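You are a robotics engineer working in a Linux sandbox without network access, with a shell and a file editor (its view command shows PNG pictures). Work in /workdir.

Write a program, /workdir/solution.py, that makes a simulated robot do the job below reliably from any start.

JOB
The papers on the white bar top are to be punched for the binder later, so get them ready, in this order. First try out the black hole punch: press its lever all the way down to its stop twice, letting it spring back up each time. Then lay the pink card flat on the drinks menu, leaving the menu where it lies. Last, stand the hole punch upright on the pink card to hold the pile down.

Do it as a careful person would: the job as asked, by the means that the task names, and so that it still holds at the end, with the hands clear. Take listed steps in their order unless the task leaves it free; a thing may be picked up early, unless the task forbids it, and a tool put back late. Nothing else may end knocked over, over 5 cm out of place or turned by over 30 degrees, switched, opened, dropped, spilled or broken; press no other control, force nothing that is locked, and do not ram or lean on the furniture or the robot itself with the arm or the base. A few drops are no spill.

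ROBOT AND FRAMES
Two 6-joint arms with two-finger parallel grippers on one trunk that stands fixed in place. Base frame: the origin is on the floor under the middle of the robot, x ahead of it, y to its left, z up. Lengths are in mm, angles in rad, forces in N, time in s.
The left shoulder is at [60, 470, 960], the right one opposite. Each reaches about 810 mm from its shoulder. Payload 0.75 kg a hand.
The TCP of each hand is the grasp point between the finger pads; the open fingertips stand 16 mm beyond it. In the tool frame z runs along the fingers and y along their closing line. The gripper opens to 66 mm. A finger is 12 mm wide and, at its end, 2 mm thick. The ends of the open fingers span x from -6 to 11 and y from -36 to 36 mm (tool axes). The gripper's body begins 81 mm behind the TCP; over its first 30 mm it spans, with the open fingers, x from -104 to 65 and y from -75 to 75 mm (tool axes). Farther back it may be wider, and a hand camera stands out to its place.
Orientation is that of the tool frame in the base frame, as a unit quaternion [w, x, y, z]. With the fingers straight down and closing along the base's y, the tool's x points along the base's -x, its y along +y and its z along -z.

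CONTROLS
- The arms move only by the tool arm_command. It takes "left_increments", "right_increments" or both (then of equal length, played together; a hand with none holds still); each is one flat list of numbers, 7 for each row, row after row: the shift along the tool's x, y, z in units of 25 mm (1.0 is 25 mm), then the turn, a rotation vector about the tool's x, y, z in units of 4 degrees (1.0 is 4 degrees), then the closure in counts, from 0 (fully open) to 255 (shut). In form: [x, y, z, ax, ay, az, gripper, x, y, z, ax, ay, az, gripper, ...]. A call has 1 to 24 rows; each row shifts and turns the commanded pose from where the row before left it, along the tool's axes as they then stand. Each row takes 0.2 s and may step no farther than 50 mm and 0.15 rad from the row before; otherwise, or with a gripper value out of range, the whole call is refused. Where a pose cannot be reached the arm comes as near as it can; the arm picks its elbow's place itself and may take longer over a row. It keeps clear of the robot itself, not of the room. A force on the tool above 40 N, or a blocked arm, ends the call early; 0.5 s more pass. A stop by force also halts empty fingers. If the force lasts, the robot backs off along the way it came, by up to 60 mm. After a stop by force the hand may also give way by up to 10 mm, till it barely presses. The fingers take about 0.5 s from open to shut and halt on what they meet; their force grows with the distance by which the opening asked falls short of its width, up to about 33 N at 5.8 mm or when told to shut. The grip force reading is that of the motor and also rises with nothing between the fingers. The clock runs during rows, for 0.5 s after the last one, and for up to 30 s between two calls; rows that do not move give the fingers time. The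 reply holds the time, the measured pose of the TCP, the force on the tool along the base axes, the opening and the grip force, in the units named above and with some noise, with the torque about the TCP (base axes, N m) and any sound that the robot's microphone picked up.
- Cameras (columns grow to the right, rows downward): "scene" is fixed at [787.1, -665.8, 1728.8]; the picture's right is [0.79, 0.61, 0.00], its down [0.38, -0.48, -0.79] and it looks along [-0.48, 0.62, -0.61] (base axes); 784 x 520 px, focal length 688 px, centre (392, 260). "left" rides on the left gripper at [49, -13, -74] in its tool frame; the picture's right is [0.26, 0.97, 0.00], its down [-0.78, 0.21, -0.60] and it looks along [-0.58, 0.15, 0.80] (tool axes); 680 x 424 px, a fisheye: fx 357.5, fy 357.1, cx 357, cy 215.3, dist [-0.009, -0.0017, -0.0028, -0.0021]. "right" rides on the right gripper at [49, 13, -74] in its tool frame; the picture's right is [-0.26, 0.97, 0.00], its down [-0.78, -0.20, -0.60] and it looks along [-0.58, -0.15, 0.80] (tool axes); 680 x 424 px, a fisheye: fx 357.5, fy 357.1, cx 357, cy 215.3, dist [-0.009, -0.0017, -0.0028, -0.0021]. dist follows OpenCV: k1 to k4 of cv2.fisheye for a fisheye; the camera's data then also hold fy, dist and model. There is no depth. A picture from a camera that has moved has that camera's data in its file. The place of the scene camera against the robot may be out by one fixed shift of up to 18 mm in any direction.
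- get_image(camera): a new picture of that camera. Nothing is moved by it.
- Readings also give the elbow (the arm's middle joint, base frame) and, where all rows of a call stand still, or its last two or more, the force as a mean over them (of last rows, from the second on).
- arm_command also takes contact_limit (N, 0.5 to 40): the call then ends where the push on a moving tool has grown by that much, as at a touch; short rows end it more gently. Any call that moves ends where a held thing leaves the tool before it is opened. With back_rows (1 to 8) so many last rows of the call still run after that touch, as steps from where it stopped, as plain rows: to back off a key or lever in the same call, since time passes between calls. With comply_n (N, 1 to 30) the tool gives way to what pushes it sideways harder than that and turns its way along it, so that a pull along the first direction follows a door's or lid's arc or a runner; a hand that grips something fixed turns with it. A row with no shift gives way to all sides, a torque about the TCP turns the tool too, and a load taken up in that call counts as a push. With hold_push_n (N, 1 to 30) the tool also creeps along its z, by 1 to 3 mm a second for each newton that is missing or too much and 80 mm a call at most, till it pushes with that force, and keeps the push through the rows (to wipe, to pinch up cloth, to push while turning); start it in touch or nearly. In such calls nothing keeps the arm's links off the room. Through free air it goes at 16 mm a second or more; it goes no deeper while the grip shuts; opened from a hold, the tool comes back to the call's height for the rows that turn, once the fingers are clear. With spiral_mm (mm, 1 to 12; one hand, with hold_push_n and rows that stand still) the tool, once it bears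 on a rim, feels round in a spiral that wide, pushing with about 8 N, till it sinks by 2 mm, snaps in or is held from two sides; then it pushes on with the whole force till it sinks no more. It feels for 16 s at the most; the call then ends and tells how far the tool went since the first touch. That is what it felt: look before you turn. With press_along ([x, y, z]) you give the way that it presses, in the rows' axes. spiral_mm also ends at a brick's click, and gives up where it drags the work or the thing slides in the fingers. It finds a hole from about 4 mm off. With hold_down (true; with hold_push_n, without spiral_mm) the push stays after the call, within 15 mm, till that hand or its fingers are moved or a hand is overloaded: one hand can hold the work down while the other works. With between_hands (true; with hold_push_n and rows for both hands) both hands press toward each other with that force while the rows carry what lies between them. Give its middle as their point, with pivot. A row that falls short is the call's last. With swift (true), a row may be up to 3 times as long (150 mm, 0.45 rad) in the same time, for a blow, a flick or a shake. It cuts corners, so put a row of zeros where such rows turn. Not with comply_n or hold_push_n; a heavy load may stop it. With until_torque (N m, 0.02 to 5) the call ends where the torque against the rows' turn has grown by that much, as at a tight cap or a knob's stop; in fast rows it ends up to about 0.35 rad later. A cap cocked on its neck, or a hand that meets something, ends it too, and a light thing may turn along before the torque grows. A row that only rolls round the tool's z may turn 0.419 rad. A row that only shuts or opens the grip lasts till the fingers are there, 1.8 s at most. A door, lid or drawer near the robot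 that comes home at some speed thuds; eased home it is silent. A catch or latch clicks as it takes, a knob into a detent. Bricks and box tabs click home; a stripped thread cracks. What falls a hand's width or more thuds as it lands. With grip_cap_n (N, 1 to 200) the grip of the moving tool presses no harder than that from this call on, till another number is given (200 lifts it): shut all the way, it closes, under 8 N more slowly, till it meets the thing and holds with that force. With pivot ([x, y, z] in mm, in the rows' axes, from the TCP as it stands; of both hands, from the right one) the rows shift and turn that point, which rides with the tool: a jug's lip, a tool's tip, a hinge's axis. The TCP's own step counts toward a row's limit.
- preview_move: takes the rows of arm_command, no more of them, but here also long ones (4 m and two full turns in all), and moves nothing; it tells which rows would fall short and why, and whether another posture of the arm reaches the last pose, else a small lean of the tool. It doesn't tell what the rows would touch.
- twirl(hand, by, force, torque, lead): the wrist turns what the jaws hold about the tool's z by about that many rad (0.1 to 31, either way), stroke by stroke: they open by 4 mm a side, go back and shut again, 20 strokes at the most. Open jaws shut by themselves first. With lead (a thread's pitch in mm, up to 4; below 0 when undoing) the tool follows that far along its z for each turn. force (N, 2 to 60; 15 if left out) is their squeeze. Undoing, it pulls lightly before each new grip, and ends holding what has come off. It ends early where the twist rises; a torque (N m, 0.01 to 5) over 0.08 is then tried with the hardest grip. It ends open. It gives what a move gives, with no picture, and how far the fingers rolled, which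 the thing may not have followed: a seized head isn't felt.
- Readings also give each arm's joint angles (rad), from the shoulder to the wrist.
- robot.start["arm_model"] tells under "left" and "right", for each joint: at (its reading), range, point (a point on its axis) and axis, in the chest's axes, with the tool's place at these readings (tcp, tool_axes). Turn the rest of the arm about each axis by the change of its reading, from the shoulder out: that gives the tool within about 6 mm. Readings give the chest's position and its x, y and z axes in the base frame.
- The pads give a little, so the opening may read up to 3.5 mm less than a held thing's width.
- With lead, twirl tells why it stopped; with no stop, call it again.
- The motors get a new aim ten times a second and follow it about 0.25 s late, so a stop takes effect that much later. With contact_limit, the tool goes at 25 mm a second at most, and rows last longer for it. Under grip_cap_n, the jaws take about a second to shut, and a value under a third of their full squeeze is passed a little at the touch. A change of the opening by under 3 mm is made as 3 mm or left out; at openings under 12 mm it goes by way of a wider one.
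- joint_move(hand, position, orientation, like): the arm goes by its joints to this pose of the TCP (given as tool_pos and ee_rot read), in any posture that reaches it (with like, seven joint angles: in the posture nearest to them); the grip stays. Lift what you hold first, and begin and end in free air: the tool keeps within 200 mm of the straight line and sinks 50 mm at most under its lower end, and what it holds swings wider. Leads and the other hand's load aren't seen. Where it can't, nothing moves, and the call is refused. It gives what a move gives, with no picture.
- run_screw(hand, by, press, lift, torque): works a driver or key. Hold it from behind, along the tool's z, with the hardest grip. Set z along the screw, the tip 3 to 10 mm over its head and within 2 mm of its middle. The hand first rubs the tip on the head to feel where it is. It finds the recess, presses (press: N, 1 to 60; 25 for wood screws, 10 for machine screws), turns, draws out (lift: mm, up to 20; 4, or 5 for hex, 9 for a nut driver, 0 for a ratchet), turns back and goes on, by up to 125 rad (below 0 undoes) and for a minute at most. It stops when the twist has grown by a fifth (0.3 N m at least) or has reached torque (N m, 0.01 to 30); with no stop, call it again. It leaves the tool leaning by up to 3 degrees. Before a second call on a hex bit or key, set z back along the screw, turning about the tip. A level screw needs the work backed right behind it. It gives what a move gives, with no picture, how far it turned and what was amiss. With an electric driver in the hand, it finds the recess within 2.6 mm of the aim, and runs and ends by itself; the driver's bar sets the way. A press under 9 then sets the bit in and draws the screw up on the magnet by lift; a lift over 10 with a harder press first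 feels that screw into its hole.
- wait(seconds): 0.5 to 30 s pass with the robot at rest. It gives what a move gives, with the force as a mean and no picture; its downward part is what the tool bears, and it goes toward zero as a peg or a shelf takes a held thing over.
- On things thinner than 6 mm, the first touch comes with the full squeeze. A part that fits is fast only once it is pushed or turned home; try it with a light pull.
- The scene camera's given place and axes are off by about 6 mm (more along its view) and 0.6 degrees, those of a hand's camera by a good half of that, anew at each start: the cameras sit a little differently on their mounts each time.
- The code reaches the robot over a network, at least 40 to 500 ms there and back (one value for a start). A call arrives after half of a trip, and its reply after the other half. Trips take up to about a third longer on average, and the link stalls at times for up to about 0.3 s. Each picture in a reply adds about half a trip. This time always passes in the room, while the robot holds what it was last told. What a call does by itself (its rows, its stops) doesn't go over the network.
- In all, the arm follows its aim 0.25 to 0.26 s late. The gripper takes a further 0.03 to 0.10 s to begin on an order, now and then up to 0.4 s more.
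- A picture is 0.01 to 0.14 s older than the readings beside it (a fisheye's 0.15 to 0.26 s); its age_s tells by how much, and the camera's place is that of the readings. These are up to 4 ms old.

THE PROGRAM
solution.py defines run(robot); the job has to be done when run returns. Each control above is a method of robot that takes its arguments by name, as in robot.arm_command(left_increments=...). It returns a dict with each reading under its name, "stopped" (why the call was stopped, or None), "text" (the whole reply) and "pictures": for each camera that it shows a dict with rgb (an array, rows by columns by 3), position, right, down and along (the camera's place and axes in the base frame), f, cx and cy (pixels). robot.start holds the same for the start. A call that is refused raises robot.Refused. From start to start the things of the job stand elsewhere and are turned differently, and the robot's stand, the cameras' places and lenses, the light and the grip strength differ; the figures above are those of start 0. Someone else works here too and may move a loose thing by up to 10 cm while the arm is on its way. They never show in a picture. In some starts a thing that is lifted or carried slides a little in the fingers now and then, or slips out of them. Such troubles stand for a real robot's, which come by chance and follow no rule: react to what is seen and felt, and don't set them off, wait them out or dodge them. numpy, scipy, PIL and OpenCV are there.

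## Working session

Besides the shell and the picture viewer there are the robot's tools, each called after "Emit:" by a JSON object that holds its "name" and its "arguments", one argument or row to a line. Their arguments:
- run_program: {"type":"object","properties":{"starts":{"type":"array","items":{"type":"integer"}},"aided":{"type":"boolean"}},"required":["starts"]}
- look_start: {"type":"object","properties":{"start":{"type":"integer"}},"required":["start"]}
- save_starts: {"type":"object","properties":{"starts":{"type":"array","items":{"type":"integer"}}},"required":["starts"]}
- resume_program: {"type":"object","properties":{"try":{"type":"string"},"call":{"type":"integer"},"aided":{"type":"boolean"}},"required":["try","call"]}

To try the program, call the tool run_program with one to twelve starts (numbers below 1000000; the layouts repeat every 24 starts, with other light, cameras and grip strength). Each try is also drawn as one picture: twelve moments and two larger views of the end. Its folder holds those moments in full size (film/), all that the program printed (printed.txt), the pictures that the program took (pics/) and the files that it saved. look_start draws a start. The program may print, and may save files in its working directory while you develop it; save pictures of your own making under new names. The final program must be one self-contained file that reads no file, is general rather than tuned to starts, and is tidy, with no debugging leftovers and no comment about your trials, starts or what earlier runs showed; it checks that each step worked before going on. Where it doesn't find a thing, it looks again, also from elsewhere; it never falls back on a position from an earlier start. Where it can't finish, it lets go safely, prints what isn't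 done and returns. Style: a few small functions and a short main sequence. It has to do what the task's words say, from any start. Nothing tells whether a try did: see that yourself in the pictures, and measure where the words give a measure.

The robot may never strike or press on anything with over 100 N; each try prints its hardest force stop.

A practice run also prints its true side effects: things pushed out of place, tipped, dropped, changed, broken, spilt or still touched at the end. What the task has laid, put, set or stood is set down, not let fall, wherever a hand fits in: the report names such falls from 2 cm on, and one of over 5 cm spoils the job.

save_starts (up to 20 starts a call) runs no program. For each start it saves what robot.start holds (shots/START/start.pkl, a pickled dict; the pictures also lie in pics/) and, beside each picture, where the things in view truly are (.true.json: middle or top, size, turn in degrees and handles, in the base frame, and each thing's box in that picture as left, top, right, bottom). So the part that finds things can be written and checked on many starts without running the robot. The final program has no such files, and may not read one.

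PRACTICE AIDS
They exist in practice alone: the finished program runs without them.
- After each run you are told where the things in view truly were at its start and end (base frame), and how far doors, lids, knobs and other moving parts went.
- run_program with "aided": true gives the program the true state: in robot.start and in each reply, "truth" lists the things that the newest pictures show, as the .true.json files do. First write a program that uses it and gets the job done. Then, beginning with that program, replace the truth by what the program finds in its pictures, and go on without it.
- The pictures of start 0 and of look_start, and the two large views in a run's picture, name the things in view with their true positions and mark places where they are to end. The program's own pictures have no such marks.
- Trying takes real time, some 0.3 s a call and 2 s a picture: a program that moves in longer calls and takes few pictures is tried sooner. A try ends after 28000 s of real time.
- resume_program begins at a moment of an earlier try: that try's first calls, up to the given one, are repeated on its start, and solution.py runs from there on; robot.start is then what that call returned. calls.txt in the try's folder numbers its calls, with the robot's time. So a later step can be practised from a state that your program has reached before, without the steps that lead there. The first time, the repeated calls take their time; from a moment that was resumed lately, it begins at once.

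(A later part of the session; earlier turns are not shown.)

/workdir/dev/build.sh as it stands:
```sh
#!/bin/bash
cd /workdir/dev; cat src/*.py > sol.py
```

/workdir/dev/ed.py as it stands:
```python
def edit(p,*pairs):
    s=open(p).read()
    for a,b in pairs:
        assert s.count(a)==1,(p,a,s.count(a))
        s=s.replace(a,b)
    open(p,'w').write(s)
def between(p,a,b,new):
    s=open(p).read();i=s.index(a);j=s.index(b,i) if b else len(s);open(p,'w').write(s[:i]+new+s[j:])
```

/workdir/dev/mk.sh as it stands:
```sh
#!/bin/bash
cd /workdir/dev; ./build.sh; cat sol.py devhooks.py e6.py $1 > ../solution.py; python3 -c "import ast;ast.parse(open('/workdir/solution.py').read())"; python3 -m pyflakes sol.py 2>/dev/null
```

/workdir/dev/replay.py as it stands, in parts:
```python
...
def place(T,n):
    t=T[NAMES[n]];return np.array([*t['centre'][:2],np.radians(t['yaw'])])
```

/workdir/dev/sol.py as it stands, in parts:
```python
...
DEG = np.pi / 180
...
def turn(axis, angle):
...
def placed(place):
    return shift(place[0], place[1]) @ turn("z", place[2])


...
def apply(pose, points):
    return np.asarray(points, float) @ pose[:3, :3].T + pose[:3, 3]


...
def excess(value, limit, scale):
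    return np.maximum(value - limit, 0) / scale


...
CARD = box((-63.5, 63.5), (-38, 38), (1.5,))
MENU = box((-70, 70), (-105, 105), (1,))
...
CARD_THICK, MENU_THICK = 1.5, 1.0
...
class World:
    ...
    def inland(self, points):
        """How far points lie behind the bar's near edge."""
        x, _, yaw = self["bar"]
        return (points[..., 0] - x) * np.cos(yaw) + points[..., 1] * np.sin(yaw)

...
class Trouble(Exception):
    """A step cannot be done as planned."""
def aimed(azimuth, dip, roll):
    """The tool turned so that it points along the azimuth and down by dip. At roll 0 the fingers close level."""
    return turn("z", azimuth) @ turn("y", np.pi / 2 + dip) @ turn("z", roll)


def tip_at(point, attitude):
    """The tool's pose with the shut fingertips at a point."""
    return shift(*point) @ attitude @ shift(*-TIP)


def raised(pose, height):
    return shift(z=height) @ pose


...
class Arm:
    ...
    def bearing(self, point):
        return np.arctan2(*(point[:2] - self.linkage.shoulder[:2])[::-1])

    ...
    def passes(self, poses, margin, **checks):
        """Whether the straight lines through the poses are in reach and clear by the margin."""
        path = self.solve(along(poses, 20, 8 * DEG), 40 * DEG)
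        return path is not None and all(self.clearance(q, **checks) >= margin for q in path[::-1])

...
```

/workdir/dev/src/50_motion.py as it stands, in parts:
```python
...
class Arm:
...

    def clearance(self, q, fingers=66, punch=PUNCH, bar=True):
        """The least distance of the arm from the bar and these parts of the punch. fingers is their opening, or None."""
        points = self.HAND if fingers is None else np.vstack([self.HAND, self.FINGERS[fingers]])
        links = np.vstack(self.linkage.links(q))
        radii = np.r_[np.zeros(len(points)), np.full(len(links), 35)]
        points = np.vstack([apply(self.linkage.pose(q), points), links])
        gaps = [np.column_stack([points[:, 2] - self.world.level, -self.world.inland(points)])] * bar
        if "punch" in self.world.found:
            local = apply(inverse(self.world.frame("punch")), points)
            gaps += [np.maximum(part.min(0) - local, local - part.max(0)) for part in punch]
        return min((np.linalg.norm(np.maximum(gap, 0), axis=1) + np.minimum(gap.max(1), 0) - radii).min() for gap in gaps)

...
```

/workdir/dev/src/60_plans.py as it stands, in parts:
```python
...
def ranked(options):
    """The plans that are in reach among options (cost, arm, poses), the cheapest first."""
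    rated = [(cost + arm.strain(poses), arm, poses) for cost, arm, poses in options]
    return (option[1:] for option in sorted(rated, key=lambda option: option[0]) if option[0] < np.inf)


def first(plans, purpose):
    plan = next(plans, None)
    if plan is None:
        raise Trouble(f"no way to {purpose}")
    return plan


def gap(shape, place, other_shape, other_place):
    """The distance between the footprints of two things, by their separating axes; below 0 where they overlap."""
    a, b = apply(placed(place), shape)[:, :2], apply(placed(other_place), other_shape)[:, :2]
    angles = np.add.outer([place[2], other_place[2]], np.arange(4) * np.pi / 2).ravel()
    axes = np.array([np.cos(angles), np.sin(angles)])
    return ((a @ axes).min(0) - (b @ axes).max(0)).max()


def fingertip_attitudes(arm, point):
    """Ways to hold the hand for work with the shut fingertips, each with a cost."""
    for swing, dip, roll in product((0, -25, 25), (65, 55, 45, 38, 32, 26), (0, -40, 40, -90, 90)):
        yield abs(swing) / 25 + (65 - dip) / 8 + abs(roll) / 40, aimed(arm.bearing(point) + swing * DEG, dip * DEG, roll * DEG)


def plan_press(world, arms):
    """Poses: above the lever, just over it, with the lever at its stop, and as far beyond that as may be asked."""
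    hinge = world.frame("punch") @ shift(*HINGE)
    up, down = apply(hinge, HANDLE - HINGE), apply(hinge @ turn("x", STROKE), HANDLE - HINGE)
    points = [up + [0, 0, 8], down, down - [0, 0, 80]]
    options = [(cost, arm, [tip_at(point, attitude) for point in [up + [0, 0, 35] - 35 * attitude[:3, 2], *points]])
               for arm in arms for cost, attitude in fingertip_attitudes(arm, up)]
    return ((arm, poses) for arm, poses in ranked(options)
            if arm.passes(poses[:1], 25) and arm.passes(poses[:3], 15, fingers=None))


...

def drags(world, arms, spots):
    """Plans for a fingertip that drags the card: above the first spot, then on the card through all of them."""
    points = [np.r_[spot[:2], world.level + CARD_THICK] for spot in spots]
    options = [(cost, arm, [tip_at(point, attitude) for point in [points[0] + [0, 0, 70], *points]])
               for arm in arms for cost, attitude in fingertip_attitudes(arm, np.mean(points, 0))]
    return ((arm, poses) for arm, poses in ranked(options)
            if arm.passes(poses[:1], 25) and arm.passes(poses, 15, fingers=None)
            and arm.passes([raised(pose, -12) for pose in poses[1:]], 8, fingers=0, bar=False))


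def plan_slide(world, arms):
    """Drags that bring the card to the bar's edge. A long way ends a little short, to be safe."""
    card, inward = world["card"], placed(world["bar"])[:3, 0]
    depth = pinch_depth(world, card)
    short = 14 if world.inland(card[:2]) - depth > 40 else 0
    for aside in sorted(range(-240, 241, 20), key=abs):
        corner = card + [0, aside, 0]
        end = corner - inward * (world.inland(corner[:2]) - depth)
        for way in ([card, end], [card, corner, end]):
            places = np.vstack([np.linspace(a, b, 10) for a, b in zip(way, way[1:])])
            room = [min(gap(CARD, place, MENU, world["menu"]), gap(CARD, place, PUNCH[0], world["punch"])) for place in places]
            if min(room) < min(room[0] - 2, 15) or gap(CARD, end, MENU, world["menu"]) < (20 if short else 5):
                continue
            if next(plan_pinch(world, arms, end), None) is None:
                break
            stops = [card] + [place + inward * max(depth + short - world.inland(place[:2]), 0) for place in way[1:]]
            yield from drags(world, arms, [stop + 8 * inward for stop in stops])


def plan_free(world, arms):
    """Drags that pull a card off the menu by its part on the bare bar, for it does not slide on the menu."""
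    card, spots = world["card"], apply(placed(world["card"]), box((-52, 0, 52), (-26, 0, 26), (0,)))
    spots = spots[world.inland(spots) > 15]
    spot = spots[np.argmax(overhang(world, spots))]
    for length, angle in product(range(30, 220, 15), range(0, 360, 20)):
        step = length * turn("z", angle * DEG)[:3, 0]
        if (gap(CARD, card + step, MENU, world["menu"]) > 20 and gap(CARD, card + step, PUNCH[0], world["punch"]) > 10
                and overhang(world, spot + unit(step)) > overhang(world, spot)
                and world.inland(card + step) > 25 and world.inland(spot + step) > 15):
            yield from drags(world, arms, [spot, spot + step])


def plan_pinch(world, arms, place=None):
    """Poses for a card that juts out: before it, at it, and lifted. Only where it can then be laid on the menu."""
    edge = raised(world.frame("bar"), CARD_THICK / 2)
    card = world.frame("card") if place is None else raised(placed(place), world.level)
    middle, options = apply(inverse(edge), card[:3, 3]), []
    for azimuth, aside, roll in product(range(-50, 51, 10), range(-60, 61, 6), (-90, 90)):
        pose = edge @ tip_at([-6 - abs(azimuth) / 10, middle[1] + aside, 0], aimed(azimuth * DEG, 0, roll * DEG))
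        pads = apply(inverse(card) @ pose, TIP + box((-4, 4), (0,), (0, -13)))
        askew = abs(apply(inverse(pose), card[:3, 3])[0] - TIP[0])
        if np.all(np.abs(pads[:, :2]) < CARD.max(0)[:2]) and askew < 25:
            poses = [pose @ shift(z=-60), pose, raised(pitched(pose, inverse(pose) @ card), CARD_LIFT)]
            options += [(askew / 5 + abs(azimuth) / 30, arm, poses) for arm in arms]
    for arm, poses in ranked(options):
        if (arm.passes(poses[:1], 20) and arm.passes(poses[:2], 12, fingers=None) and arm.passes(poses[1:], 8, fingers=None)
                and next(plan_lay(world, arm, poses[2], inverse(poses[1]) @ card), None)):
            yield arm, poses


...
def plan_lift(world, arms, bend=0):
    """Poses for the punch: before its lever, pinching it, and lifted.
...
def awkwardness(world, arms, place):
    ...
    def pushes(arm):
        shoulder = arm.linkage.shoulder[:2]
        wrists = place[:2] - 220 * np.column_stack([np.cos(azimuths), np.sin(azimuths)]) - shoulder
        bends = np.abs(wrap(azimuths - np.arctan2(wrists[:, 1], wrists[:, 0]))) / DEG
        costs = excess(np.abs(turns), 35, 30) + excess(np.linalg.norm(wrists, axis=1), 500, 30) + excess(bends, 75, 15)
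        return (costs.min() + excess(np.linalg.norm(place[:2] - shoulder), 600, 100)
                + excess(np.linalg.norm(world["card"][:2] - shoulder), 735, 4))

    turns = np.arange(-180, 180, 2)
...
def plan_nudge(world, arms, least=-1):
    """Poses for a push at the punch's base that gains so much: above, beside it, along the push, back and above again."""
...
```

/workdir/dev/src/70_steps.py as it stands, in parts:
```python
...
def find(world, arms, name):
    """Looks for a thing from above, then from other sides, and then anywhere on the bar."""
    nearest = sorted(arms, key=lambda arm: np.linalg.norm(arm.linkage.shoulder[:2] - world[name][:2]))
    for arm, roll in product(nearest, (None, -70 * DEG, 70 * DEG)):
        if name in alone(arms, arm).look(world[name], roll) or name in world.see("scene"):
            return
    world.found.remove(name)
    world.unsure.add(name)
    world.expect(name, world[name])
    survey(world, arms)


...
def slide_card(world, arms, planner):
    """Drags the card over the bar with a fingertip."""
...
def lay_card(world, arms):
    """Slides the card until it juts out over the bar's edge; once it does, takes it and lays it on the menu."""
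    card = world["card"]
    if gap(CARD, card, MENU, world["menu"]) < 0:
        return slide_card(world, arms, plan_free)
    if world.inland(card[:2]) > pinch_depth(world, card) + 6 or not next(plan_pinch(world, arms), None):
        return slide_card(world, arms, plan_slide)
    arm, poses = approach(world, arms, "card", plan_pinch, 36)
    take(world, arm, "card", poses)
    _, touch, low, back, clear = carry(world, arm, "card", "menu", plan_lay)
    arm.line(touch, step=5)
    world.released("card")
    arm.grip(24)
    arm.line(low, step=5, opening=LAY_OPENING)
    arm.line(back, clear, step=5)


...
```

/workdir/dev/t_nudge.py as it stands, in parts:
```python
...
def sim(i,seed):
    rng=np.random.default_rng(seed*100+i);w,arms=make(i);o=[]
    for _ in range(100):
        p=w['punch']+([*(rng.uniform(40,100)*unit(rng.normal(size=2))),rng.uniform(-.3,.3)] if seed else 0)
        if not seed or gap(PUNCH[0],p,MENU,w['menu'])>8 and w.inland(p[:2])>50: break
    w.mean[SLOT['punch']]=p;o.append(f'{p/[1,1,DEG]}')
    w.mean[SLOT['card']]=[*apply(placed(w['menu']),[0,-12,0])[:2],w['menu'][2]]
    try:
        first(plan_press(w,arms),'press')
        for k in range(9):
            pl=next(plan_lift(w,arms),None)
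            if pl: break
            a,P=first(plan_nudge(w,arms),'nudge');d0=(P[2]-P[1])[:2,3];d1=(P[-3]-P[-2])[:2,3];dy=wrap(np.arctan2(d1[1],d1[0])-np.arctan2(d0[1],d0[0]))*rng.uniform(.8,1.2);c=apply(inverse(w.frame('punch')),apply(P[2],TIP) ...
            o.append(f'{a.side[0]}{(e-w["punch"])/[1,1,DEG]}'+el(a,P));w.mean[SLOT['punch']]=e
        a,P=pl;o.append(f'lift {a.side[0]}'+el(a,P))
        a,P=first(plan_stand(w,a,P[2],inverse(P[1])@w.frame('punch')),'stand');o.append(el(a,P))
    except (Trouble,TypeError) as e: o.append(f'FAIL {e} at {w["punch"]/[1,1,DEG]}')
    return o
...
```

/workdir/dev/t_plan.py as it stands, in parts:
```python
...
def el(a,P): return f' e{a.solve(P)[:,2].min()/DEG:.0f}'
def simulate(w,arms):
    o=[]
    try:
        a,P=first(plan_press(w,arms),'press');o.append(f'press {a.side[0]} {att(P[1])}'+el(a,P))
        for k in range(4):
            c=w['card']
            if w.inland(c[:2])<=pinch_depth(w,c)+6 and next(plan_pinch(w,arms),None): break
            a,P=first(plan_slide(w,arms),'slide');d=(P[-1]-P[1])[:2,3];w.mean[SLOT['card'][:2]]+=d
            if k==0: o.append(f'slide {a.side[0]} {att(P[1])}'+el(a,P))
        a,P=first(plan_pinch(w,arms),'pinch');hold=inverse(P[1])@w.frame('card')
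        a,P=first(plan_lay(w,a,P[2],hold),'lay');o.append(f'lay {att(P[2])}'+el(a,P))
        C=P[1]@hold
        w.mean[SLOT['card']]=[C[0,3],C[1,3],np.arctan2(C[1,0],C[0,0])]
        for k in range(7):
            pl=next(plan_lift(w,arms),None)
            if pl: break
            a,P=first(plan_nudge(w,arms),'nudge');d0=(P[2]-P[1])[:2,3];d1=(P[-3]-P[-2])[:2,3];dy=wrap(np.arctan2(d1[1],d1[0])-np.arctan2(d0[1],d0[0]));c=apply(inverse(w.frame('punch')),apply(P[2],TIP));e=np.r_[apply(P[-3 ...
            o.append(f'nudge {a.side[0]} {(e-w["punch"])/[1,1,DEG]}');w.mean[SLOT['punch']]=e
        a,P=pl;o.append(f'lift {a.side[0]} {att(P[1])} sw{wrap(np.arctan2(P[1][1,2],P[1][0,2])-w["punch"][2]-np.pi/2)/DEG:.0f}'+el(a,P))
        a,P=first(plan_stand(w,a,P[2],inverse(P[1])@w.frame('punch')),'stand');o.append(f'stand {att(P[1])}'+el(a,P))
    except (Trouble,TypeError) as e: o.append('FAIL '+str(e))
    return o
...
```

```bash
cd /workdir/dev; export OMP_NUM_THREADS=1; python3 - <<'E'
from ed import *
p='src/60_plans.py'
between(p,'def fingertip_attitudes','def plan_press','''def fingertip_attitudes(arm, point, dips=(65, 55, 45, 38, 32, 26), rolls=(0, -40, 40, -90, 90)):
    """Ways to hold the hand for work with the shut fingertips, each with a cost."""
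    for swing, dip, roll in product((0, -25, 25), dips, rolls):
        yield abs(swing) / 25 + (65 - dip) / 8 + abs(roll) / 40, aimed(arm.bearing(point) + swing * DEG, dip * DEG, roll * DEG)


''')
between(p,'def drags','def plan_slide','''def drags(world, arms, places):
    """Poses for dragging the card through places with a fingertip, which grips only when steep: above it, then on it."""
    inward, options = placed(world["bar"])[:3, 0], []
    for arm in arms:
        for extra, spot in ((0, 8 * inward), (5, -27 * turn("z", arm.bearing(places[0]))[:3, 0])):
            start, *way = [np.r_[place[:2], world.level + CARD_THICK] + spot for place in places]
            way = [point + inward * max(20 - world.inland(point), 0) for point in way]
            for cost, attitude in fingertip_attitudes(arm, (start + way[-1]) / 2, (65, 58, 52), (0, -90, 90)):
                points = [start + [0, 0, 50] - 25 * attitude[:3, 2], start, *way]
                options += [(cost + extra, arm, [tip_at(point, attitude) for point in points])] * (world.inland(start) > 10)
    return ((arm, poses) for arm, poses in ranked(options)
            if arm.passes(poses[:1], 25) and arm.passes(poses, 15, fingers=None)
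            and arm.passes([raised(pose, -12) for pose in poses[1:]], 8, fingers=0, bar=False))


''')
edit(p,('''            stops = [card] + [place + inward * max(depth + short - world.inland(place[:2]), 0) for place in way[1:]]
            yield from drags(world, arms, [stop + 8 * inward for stop in stops])
''','''            stops = [place + inward * max(depth + short - world.inland(place[:2]), 0) for place in way[1:]]
            yield from drags(world, arms, [card, *stops])
'''),("* (world.inland(start) > 10)","* int(world.inland(start) > 10)"))
between(p,'def plan_free','def plan_pinch','''def plan_centre(world, arms):
    """Drags that bring a card which lies partly on the menu to the menu's middle."""
    return drags(world, arms, [world["card"], apply(placed(world["menu"]), [0, -12, 0])])


''')
p='src/70_steps.py'
edit(p,('''    if gap(CARD, card, MENU, world["menu"]) < 0:
        return slide_card(world, arms, plan_free)
''','''    if gap(CARD, card, MENU, world["menu"]) < -8:
        return slide_card(world, arms, plan_centre)
'''))
s=open('t_plan.py').read()
s=s.replace('''            pl=next(plan_lift(w,arms),None)
            if pl: break
            a,P=first(plan_nudge(w,arms),'nudge');''','''            kind,pl=choose(w,arms)
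            if kind: break
            a,P=pl;''').replace('def simulate','''def choose(w,arms):
    for kind,p in ((1,partial(plan_lift,bend=45*DEG)),(0,partial(plan_nudge,least=.3)),(1,plan_lift),(0,plan_nudge)):
        pl=next(p(w,arms),None)
        if pl: return kind,pl
    raise Trouble('no way')
def simulate''')
open('t_plan.py','w').write(s)
s=open('t_nudge.py').read()
s=s.replace('''            pl=next(plan_lift(w,arms),None)
            if pl: break
            a,P=first(plan_nudge(w,arms),'nudge');''','''            kind,pl=choose(w,arms)
            if kind: break
            a,P=pl;''')
open('t_nudge.py','w').write(s)
E
./build.sh; (python3 t_plan.py 0 1 2 3 4 5 6 7 8 9 10 11 > /tmp/n0.txt & python3 t_plan.py 12 13 14 15 16 17 18 19 20 21 22 23 > /tmp/n1.txt; wait); cat /tmp/n0.txt /tmp/n1.txt | sed -E 's/\. +/ /g; s/\[ +/[/g; s/ az-?[0-9]+//g; s/\.\]/]/g'
```

```text
0 press l d55 e55 | slide r d65 e83 | lay d55 e61 | lift l d18 sw16 e96 | stand d18 e48 0.7
1 press l d45 e62 | slide r d65 e73 | lay d40 e48 | lift l d16 sw0 e72 | stand d16 e64 0.5
2 press l d55 e66 | slide r d65 e77 | lay d40 e62 | nudge l [38 36 -38] | lift l d18 sw-47 e70 | stand d18 e58 1.9
3 press l d65 e70 | slide r d65 e68 | lay d55 e53 | lift l d15 sw-16 e121 | stand d15 e96 0.5
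4 press l d55 e60 | slide r d65 e85 | lay d55 e62 | lift l d16 sw0 e81 | stand d16 e63 0.4
5 press l d65 e63 | slide r d65 e90 | lay d55 e57 | nudge l [41 33 -38] | lift l d17 sw-31 e64 | stand d17 e89 2.1
6 press l d55 e65 | slide r d65 e83 | lay d47 e59 | lift l d16 sw0 e88 | stand d16 e71 0.5
7 press l d38 e50 | slide r d65 e87 | lay d55 e69 | lift r d15 sw-16 e48 | stand d15 e92 0.5
8 press l d65 e88 | slide r d65 e84 | lay d47 e62 | lift l d16 sw0 e127 | stand d16 e88 0.6
9 press l d38 e58 | slide r d65 e88 | lay d55 e68 | nudge l [-13 -51 38] | nudge l [-46 -21 39] | lift l d17 sw31 e64 | stand d17 e49 2.8
10 press l d55 e53 | slide r d65 e75 | lay d55 e57 | nudge l [-3 -90 -0] | nudge l [-3 -90 -0] | lift r d15 sw-16 e63 | stand d15 e71 4.3
11 press l d65 e70 | slide r d65 e87 | lay d55 e57 | lift l d15 sw-47 e64 | stand d15 e65 0.7
12 press l d65 e65 | slide r d65 e89 | lay d55 e62 | lift l d15 sw16 e110 | stand d15 e62 0.4
13 press l d65 e71 | slide r d52 e58 | lay d47 e56 | lift l d18 sw-47 e77 | stand d18 e67 0.6
14 press l d55 e69 | slide r d65 e69 | lay d40 e61 | lift l d15 sw16 e66 | stand d15 e58 0.5
15 press l d45 e53 | slide r d58 e61 | lay d55 e54 | nudge l [-18 -50 38] | nudge l [17 -50 38] | lift l d18 sw47 e56 | stand d18 e92 4.4
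16 press l d65 e72 | slide r d65 e99 | lay d55 e71 | lift l d15 sw16 e86 | stand d15 e58 0.4
17 press l d55 e54 | slide r d52 e47 | lay d55 e51 | nudge l [40 34 -38] | nudge l [53 2 -38] | lift l d17 sw-31 e62 | stand d17 e63 2.6
18 press l d65 e73 | slide r d58 e55 | lay d40 e33 | lift l d15 sw-16 e98 | stand d15 e74 0.5
19 press l d65 e66 | slide r d65 e91 | lay d47 e51 | lift l d18 sw47 e54 | stand d18 e61 0.5
20 press l d45 e56 | slide r d65 e100 | lay d55 e96 | nudge l [-5 -64 -33] | nudge l [-25 -39 -24] | lift r d17 sw-31 e61 | stand d17 e112 3.8
21 press l d45 e56 | slide r d65 e77 | lay d55 e74 | nudge l [21 -60 -33] | nudge l [-3 -32 -16] | nudge r [-39 19 -25] | lift r d18 sw-47 e66 | stand d18 e87 3.5
22 press l d65 e66 | slide r d65 e62 | lay d47 e60 | lift r d15 sw-16 e55 | stand d15 e78 0.6
23 press l d45 e49 | slide r d65 e97 | lay d55 e96 | nudge l [7 -52 38] | lift l d18 sw47 e53 | stand d18 e58 2.3
```

```bash
cd /workdir/dev; export OMP_NUM_THREADS=1; python3 - <<'E'
from ed import *
p='src/60_plans.py'
edit(p,('''            options += [(askew / 5 + abs(azimuth) / 30, arm, poses) for arm in arms]
''','''            options += [(askew / 5 + abs(azimuth) / 30 + excess(arm.distance(world["menu"]), 690, 8), arm, poses) for arm in arms]
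'''),('''        shoulder = arm.linkage.shoulder[:2]
        wrists = place[:2] - 220 * np.column_stack([np.cos(azimuths), np.sin(azimuths)]) - shoulder
''','''        wrists = place[:2] - 220 * np.column_stack([np.cos(azimuths), np.sin(azimuths)]) - arm.linkage.shoulder[:2]
'''),('''        return (costs.min() + excess(np.linalg.norm(place[:2] - shoulder), 600, 100)
                + excess(np.linalg.norm(world["card"][:2] - shoulder), 735, 4))
''','''        return costs.min() + excess(arm.distance(place), 600, 100) + excess(arm.distance(world["card"]), 735, 4)
'''))
edit('src/50_motion.py',('''    def clearance(''','''    def distance(self, point):
        return np.linalg.norm(point[:2] - self.linkage.shoulder[:2])

    def clearance('''))
edit('src/70_steps.py',('np.linalg.norm(arm.linkage.shoulder[:2] - world[name][:2])','arm.distance(world[name])'))
s=open('t_plan.py').read().replace("o.append(f'lay {att","o.append(f'lay {a.side[0]} {att");open('t_plan.py','w').write(s)
E
./mk.sh; python3 t_plan.py 1 3 18 19 17 15 | sed -E 's/\. +/ /g; s/\[ +/[/g; s/\.\]/]/g'
```

```text
1 press l az-22 d45 e62 | slide r az38 d65 e73 | lay r az19 d40 e48 | lift l az22 d16 sw0 e72 | stand az-7 d16 e64 0.5
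3 press l az-19 d65 e70 | slide r az37 d65 e68 | lay r az46 d55 e53 | lift l az-38 d15 sw-16 e121 | stand az-68 d15 e96 0.5
18 press l az-34 d65 e73 | slide r az39 d58 e55 | lay r az52 d40 e33 | lift l az30 d15 sw-16 e98 | stand az-1 d15 e74 0.5
19 press l az-26 d65 e66 | slide r az36 d65 e91 | lay r az47 d47 e51 | lift l az-118 d18 sw47 e54 | stand az-74 d18 e61 0.6
17 press l az-41 d55 e54 | slide r az31 d52 e47 | lay r az18 d55 e51 | nudge l [40 34 -38] | nudge l [53 2 -38] | lift l az25 d17 sw-31 e62 | stand az-19 d17 e63 2.6
15 press l az-24 d45 e53 | slide r az33 d58 e61 | lay r az69 d55 e54 | nudge l [-18 -50 38] | nudge l [17 -50 38] | lift l az-78 d18 sw47 e56 | stand az-78 d18 e92 5.1
```

Emit:
{"name": "run_program", "arguments": {
  "starts": [34,35,37,41,42,43,44,45,46,47,27,31],
  "aided": true
}}

```text
start 34: the program ran to its end; ended at 330 s after 165 calls; force stops 0; side effects: none; picture: runs/015_start34/film.png
truly, at the start (base frame, mm): hole punch lever middle [533.0, 199.0, 1093.0], turned to -0.0 degrees (shut 0.0, open 16.0); booking card middle [513.0, -340.0, 1036.0], turned 117.0 degrees; laminated drinks menu middle [557.0, -125.0, 1036.0], turned 91.0 degrees; hole punch middle [533.0, 209.0, 1054.0], turned -2.0 degrees
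truly, at the end (base frame, mm): hole punch lever middle [570.0, -127.0, 1096.0], turned to -0.0 degrees (shut 0.0, open 16.0); booking card middle [575.0, -117.0, 1037.0], turned 146.0 degrees; laminated drinks menu middle [557.0, -125.0, 1035.0], turned 91.0 degrees; hole punch middle [574.0, -118.0, 1057.0], turned -23.0 degrees
truly, parts that move: hole punch lever turns from 0 (shut) to 16 (open) degrees: -0 at the start, -0 to 16 on the way, -0 at the end
All done.

start 35: the program ran to its end; ended at 280 s after 148 calls; force stops 0; side effects: none; picture: runs/015_start35/film.png
truly, at the start (base frame, mm): hole punch lever middle [390.0, 207.0, 1093.0], turned to -0.0 degrees (shut 0.0, open 16.0); booking card middle [460.0, -336.0, 1036.0], turned 155.0 degrees; laminated drinks menu middle [499.0, -8.0, 1036.0], turned -87.0 degrees; hole punch middle [389.0, 217.0, 1054.0], turned 6.0 degrees; tall glass middle [690.0, -422.0, 1110.0], turned 180.0 degrees
truly, at the end (base frame, mm): hole punch lever middle [480.0, -16.0, 1096.0], turned to -0.0 degrees (shut 0.0, open 16.0); booking card middle [497.0, -16.0, 1037.0], turned -176.0 degrees; laminated drinks menu middle [499.0, -8.0, 1035.0], turned -87.0 degrees; hole punch middle [489.0, -12.0, 1057.0], turned -68.0 degrees; tall glass middle [690.0, -422.0, 1110.0], turned 180.0 degrees
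truly, parts that move: hole punch lever turns from 0 (shut) to 16 (open) degrees: -0 at the start, -0 to 16 on the way, -0 at the end
Trying to press the punch's lever twice: the lever was not felt at its stop.
All done.

start 37: the program ran to its end; ended at 252 s after 133 calls; force stops 0; side effects: none; picture: runs/015_start37/film.png
truly, at the start (base frame, mm): hole punch lever middle [427.0, 267.0, 1093.0], turned to -0.0 degrees (shut 0.0, open 16.0); booking card middle [597.0, -218.0, 1036.0], turned -66.0 degrees; laminated drinks menu middle [452.0, -28.0, 1036.0], turned -173.0 degrees; hole punch middle [426.0, 277.0, 1054.0], turned 7.0 degrees; tall glass middle [690.0, -464.0, 1110.0], turned 180.0 degrees
truly, at the end (base frame, mm): hole punch lever middle [449.0, -21.0, 1096.0], turned to -0.0 degrees (shut 0.0, open 16.0); booking card middle [463.0, -15.0, 1037.0], turned -27.0 degrees; laminated drinks menu middle [452.0, -28.0, 1035.0], turned -173.0 degrees; hole punch middle [457.0, -15.0, 1057.0], turned -48.0 degrees; tall glass middle [690.0, -464.0, 1110.0], turned 180.0 degrees
truly, parts that move: hole punch lever turns from 0 (shut) to 16 (open) degrees: -0 at the start, -0 to 16 on the way, -0 at the end
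All done.

start 41: the program ran to its end; ended at 327 s after 158 calls; force stops 0; side effects: none; picture: runs/015_start41/film.png
truly, at the start (base frame, mm): hole punch lever middle [462.0, 122.0, 1093.0], turned to -0.0 degrees (shut 0.0, open 16.0); booking card middle [619.0, -206.0, 1036.0], turned -5.0 degrees; laminated drinks menu middle [510.0, -31.0, 1036.0], turned -92.0 degrees; hole punch middle [455.0, 130.0, 1054.0], turned 42.0 degrees; tall glass middle [730.0, -460.0, 1110.0], turned 180.0 degrees
truly, at the end (base frame, mm): hole punch lever middle [494.0, -37.0, 1096.0], turned to -0.0 degrees (shut 0.0, open 16.0); booking card middle [504.0, -40.0, 1037.0], turned 18.0 degrees; laminated drinks menu middle [510.0, -31.0, 1035.0], turned -91.0 degrees; hole punch middle [503.0, -31.0, 1057.0], turned -55.0 degrees
truly, parts that move: hole punch lever turns from 0 (shut) to 16 (open) degrees: -0 at the start, -0 to 16 on the way, -0 at the end
All done.

start 42: the program ran to its end; ended at 270 s after 145 calls; force stops 0; side effects: none; picture: runs/015_start42/film.png
truly, at the start (base frame, mm): hole punch lever middle [429.0, 247.0, 1093.0], turned to -0.0 degrees (shut 0.0, open 16.0); booking card middle [516.0, -125.0, 1036.0], turned -140.0 degrees; laminated drinks menu middle [582.0, 83.0, 1036.0], turned -103.0 degrees; hole punch middle [436.0, 255.0, 1054.0], turned -44.0 degrees
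truly, at the end (base frame, mm): hole punch lever middle [537.0, 90.0, 1096.0], turned to -0.0 degrees (shut 0.0, open 16.0); booking card middle [547.0, 87.0, 1037.0], turned -102.0 degrees; laminated drinks menu middle [582.0, 83.0, 1035.0], turned -103.0 degrees; hole punch middle [548.0, 90.0, 1057.0], turned -91.0 degrees
truly, parts that move: hole punch lever turns from 0 (shut) to 16 (open) degrees: -0 at the start, -0 to 16 on the way, -0 at the end
Trying to press the punch's lever twice: the lever was not felt at its stop.
All done.

start 43: the program ran to its end; ended at 250 s after 117 calls; force stops 0; side effects: none; picture: runs/015_start43/film.png
truly, at the start (base frame, mm): hole punch lever middle [446.0, 264.0, 1093.0], turned to -0.0 degrees (shut 0.0, open 16.0); booking card middle [390.0, -238.0, 1036.0], turned -178.0 degrees; laminated drinks menu middle [544.0, 4.0, 1036.0], turned 169.0 degrees; hole punch middle [436.0, 261.0, 1054.0], turned 105.0 degrees; tall glass middle [690.0, -438.0, 1110.0], turned 180.0 degrees
truly, at the end (base frame, mm): hole punch lever middle [554.0, 24.0, 1096.0], turned to -0.0 degrees (shut 0.0, open 16.0); booking card middle [550.0, 9.0, 1037.0], turned -132.0 degrees; laminated drinks menu middle [545.0, 1.0, 1035.0], turned 169.0 degrees; hole punch middle [548.0, 15.0, 1057.0], turned 150.0 degrees; tall glass middle [690.0, -438.0, 1110.0], turned 180.0 degrees
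truly, parts that move: hole punch lever turns from 0 (shut) to 16 (open) degrees: -0 at the start, -0 to 16 on the way, -0 at the end
All done.

start 44: the program ran to its end; ended at 382 s after 177 calls; force stops 0; side effects: none; picture: runs/015_start44/film.png
truly, at the start (base frame, mm): hole punch lever middle [494.0, 70.0, 1093.0], turned to -0.0 degrees (shut 0.0, open 16.0); booking card middle [409.0, -427.0, 1036.0], turned -29.0 degrees; laminated drinks menu middle [454.0, -253.0, 1036.0], turned -77.0 degrees; hole punch middle [484.0, 68.0, 1054.0], turned 100.0 degrees; tall glass middle [690.0, -592.0, 1110.0], turned 180.0 degrees
truly, at the end (base frame, mm): hole punch lever middle [447.0, -271.0, 1096.0], turned to -0.0 degrees (shut 0.0, open 16.0); booking card middle [448.0, -258.0, 1037.0], turned 0.0 degrees; laminated drinks menu middle [454.0, -253.0, 1035.0], turned -77.0 degrees; hole punch middle [447.0, -260.0, 1057.0], turned 0.0 degrees; tall glass middle [690.0, -592.0, 1110.0], turned 180.0 degrees
truly, parts that move: hole punch lever turns from 0 (shut) to 16 (open) degrees: -0 at the start, -0 to 16 on the way, -0 at the end
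All done.

start 45: the program ran to its end; ended at 377 s after 178 calls; force stops 1, the hardest at 40 N; side effects: none; picture: runs/015_start45/film.png
truly, at the start (base frame, mm): hole punch lever middle [497.0, 60.0, 1093.0], turned to -0.0 degrees (shut 0.0, open 16.0); booking card middle [510.0, -362.0, 1036.0], turned 69.0 degrees; laminated drinks menu middle [523.0, -192.0, 1036.0], turned 84.0 degrees; hole punch middle [488.0, 54.0, 1054.0], turned 124.0 degrees
truly, at the end (base frame, mm): hole punch lever middle [542.0, -202.0, 1096.0], turned to -0.0 degrees (shut 0.0, open 16.0); booking card middle [542.0, -185.0, 1037.0], turned 86.0 degrees; laminated drinks menu middle [523.0, -192.0, 1035.0], turned 84.0 degrees; hole punch middle [538.0, -192.0, 1057.0], turned 24.0 degrees
truly, parts that move: hole punch lever turns from 0 (shut) to 16 (open) degrees: -0 at the start, -0 to 16 on the way, -0 at the end
   !! stopped 59 stopped in row 1 (left hand): the force on the tool passed its limit at 40 N (the readings are from after the stop); the commanded pose is now the measured one | time_s: 109.4 left_tool_pos: [513.8, 81.4, 1112.6] 
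All done.

start 46: the program ran to its end; ended at 241 s after 137 calls; force stops 0; side effects: none; picture: runs/015_start46/film.png
truly, at the start (base frame, mm): hole punch lever middle [383.0, 158.0, 1093.0], turned to -0.0 degrees (shut 0.0, open 16.0); booking card middle [527.0, -256.0, 1036.0], turned -77.0 degrees; laminated drinks menu middle [509.0, -41.0, 1036.0], turned 88.0 degrees; hole punch middle [388.0, 167.0, 1054.0], turned -31.0 degrees; tall glass middle [648.0, -410.0, 1110.0], turned 180.0 degrees; tall glass middle [708.0, -490.0, 1110.0], turned 180.0 degrees; tall glass middle [728.0, -350.0, 1110.0], turned 180.0 degrees
truly, at the end (base frame, mm): hole punch lever middle [518.0, -46.0, 1096.0], turned to -0.0 degrees (shut 0.0, open 16.0); booking card middle [526.0, -40.0, 1037.0], turned -19.0 degrees; laminated drinks menu middle [509.0, -41.0, 1035.0], turned 88.0 degrees; hole punch middle [527.0, -41.0, 1057.0], turned -60.0 degrees; tall glass middle [648.0, -410.0, 1110.0], turned 180.0 degrees; tall glass middle [708.0, -490.0, 1110.0], turned 180.0 degrees
truly, parts that move: hole punch lever turns from 0 (shut) to 16 (open) degrees: -0 at the start, -0 to 16 on the way, -0 at the end
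All done.

start 47: the program ran to its end; ended at 972 s after 404 calls; force stops 0; side effects: none; picture: runs/015_start47/film.png
truly, at the start (base frame, mm): hole punch lever middle [520.0, 75.0, 1093.0], turned to -0.0 degrees (shut 0.0, open 16.0); booking card middle [427.0, -440.0, 1036.0], turned -175.0 degrees; laminated drinks menu middle [393.0, -152.0, 1036.0], turned 168.0 degrees; hole punch middle [510.0, 74.0, 1054.0], turned 96.0 degrees; tall glass middle [690.0, -520.0, 1110.0], turned 180.0 degrees
truly, at the end (base frame, mm): hole punch lever middle [409.0, -127.0, 1096.0], turned to -0.0 degrees (shut 0.0, open 16.0); booking card middle [402.0, -141.0, 1037.0], turned -136.0 degrees; laminated drinks menu middle [393.0, -152.0, 1035.0], turned 168.0 degrees; hole punch middle [402.0, -134.0, 1057.0], turned 136.0 degrees; tall glass middle [690.0, -520.0, 1110.0], turned 180.0 degrees
truly, parts that move: hole punch lever turns from 0 (shut) to 16 (open) degrees: -0 at the start, -0 to 16 on the way, -0 at the end
All done.

start 27: the program ran to its end; ended at 291 s after 141 calls; force stops 0; side effects: none; picture: runs/015_start27/film.png
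truly, at the start (base frame, mm): hole punch lever middle [491.0, 318.0, 1093.0], turned to -0.0 degrees (shut 0.0, open 16.0); booking card middle [471.0, -188.0, 1036.0], turned 20.0 degrees; laminated drinks menu middle [445.0, 48.0, 1036.0], turned 66.0 degrees; hole punch middle [501.0, 314.0, 1054.0], turned -112.0 degrees; tall glass middle [690.0, -322.0, 1110.0], turned 180.0 degrees
truly, at the end (base frame, mm): hole punch lever middle [452.0, 52.0, 1096.0], turned to -0.0 degrees (shut 0.0, open 16.0); booking card middle [453.0, 46.0, 1037.0], turned 63.0 degrees; laminated drinks menu middle [445.0, 48.0, 1035.0], turned 66.0 degrees; hole punch middle [458.0, 43.0, 1057.0], turned -147.0 degrees
truly, parts that move: hole punch lever turns from 0 (shut) to 16 (open) degrees: -0 at the start, -0 to 16 on the way, -0 at the end
All done.

start 31: the program ran to its end; ended at 277 s after 155 calls; force stops 0; side effects: none; picture: runs/015_start31/film.png
truly, at the start (base frame, mm): hole punch lever middle [514.0, 20.0, 1093.0], turned to -0.0 degrees (shut 0.0, open 16.0); booking card middle [463.0, -351.0, 1036.0], turned -135.0 degrees; laminated drinks menu middle [450.0, -176.0, 1036.0], turned -95.0 degrees; hole punch middle [511.0, 30.0, 1054.0], turned 14.0 degrees; tall glass middle [690.0, -586.0, 1110.0], turned 180.0 degrees
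truly, at the end (base frame, mm): hole punch lever middle [442.0, -192.0, 1096.0], turned to -0.0 degrees (shut 0.0, open 16.0); booking card middle [439.0, -181.0, 1037.0], turned -152.0 degrees; laminated drinks menu middle [450.0, -176.0, 1035.0], turned -95.0 degrees; hole punch middle [439.0, -182.0, 1057.0], turned 18.0 degrees; tall glass middle [690.0, -586.0, 1110.0], turned 180.0 degrees
truly, parts that move: hole punch lever turns from 0 (shut) to 16 (open) degrees: -0 at the start, -0 to 16 on the way, -0 at the end
All done.
```

```bash
cd /workdir; ls; ls dev dev/src; wc -l dev/sol.py; ls runs | tail -20
```

```text
dev
pics
runs
shots
solution.py
start0
dev:
an10.py
an11.py
an12.py
an13.py
an14.py
an15.py
an16.py
an17.py
an2.py
an3.py
an4.py
an5.py
an6.py
an7.py
an8.py
an9.py
build.sh
carve.py
devhooks.py
e1.py
e2.py
e3.py
e4.py
e5.py
e6.py
e7.py
e8.py
e9.py
ed.py
fitdbg.py
fitfinger.py
fitshape.py
fitshow.py
kin.py
lay.py
mk.sh
mont.py
moves.py
plot.py
replay.py
resume.py
rp.py
shot.py
sol.py
src
summ.py
t_hand.py
t_nudge.py
t_plan.py
t_scene.py
tr.sh
vis0.py
zoom.py
zoom2.py

dev/src:
10_geometry.py
20_arm_model.py
30_vision.py
40_world.py
50_motion.py
60_plans.py
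70_steps.py
1238 dev/sol.py
012_start35
012_start36
012_start37
012_start38
012_start39
012_start40
013_start37
014_start0
015_start27
015_start31
015_start34
015_start35
015_start37
015_start41
015_start42
015_start43
015_start44
015_start45
015_start46
015_start47
```

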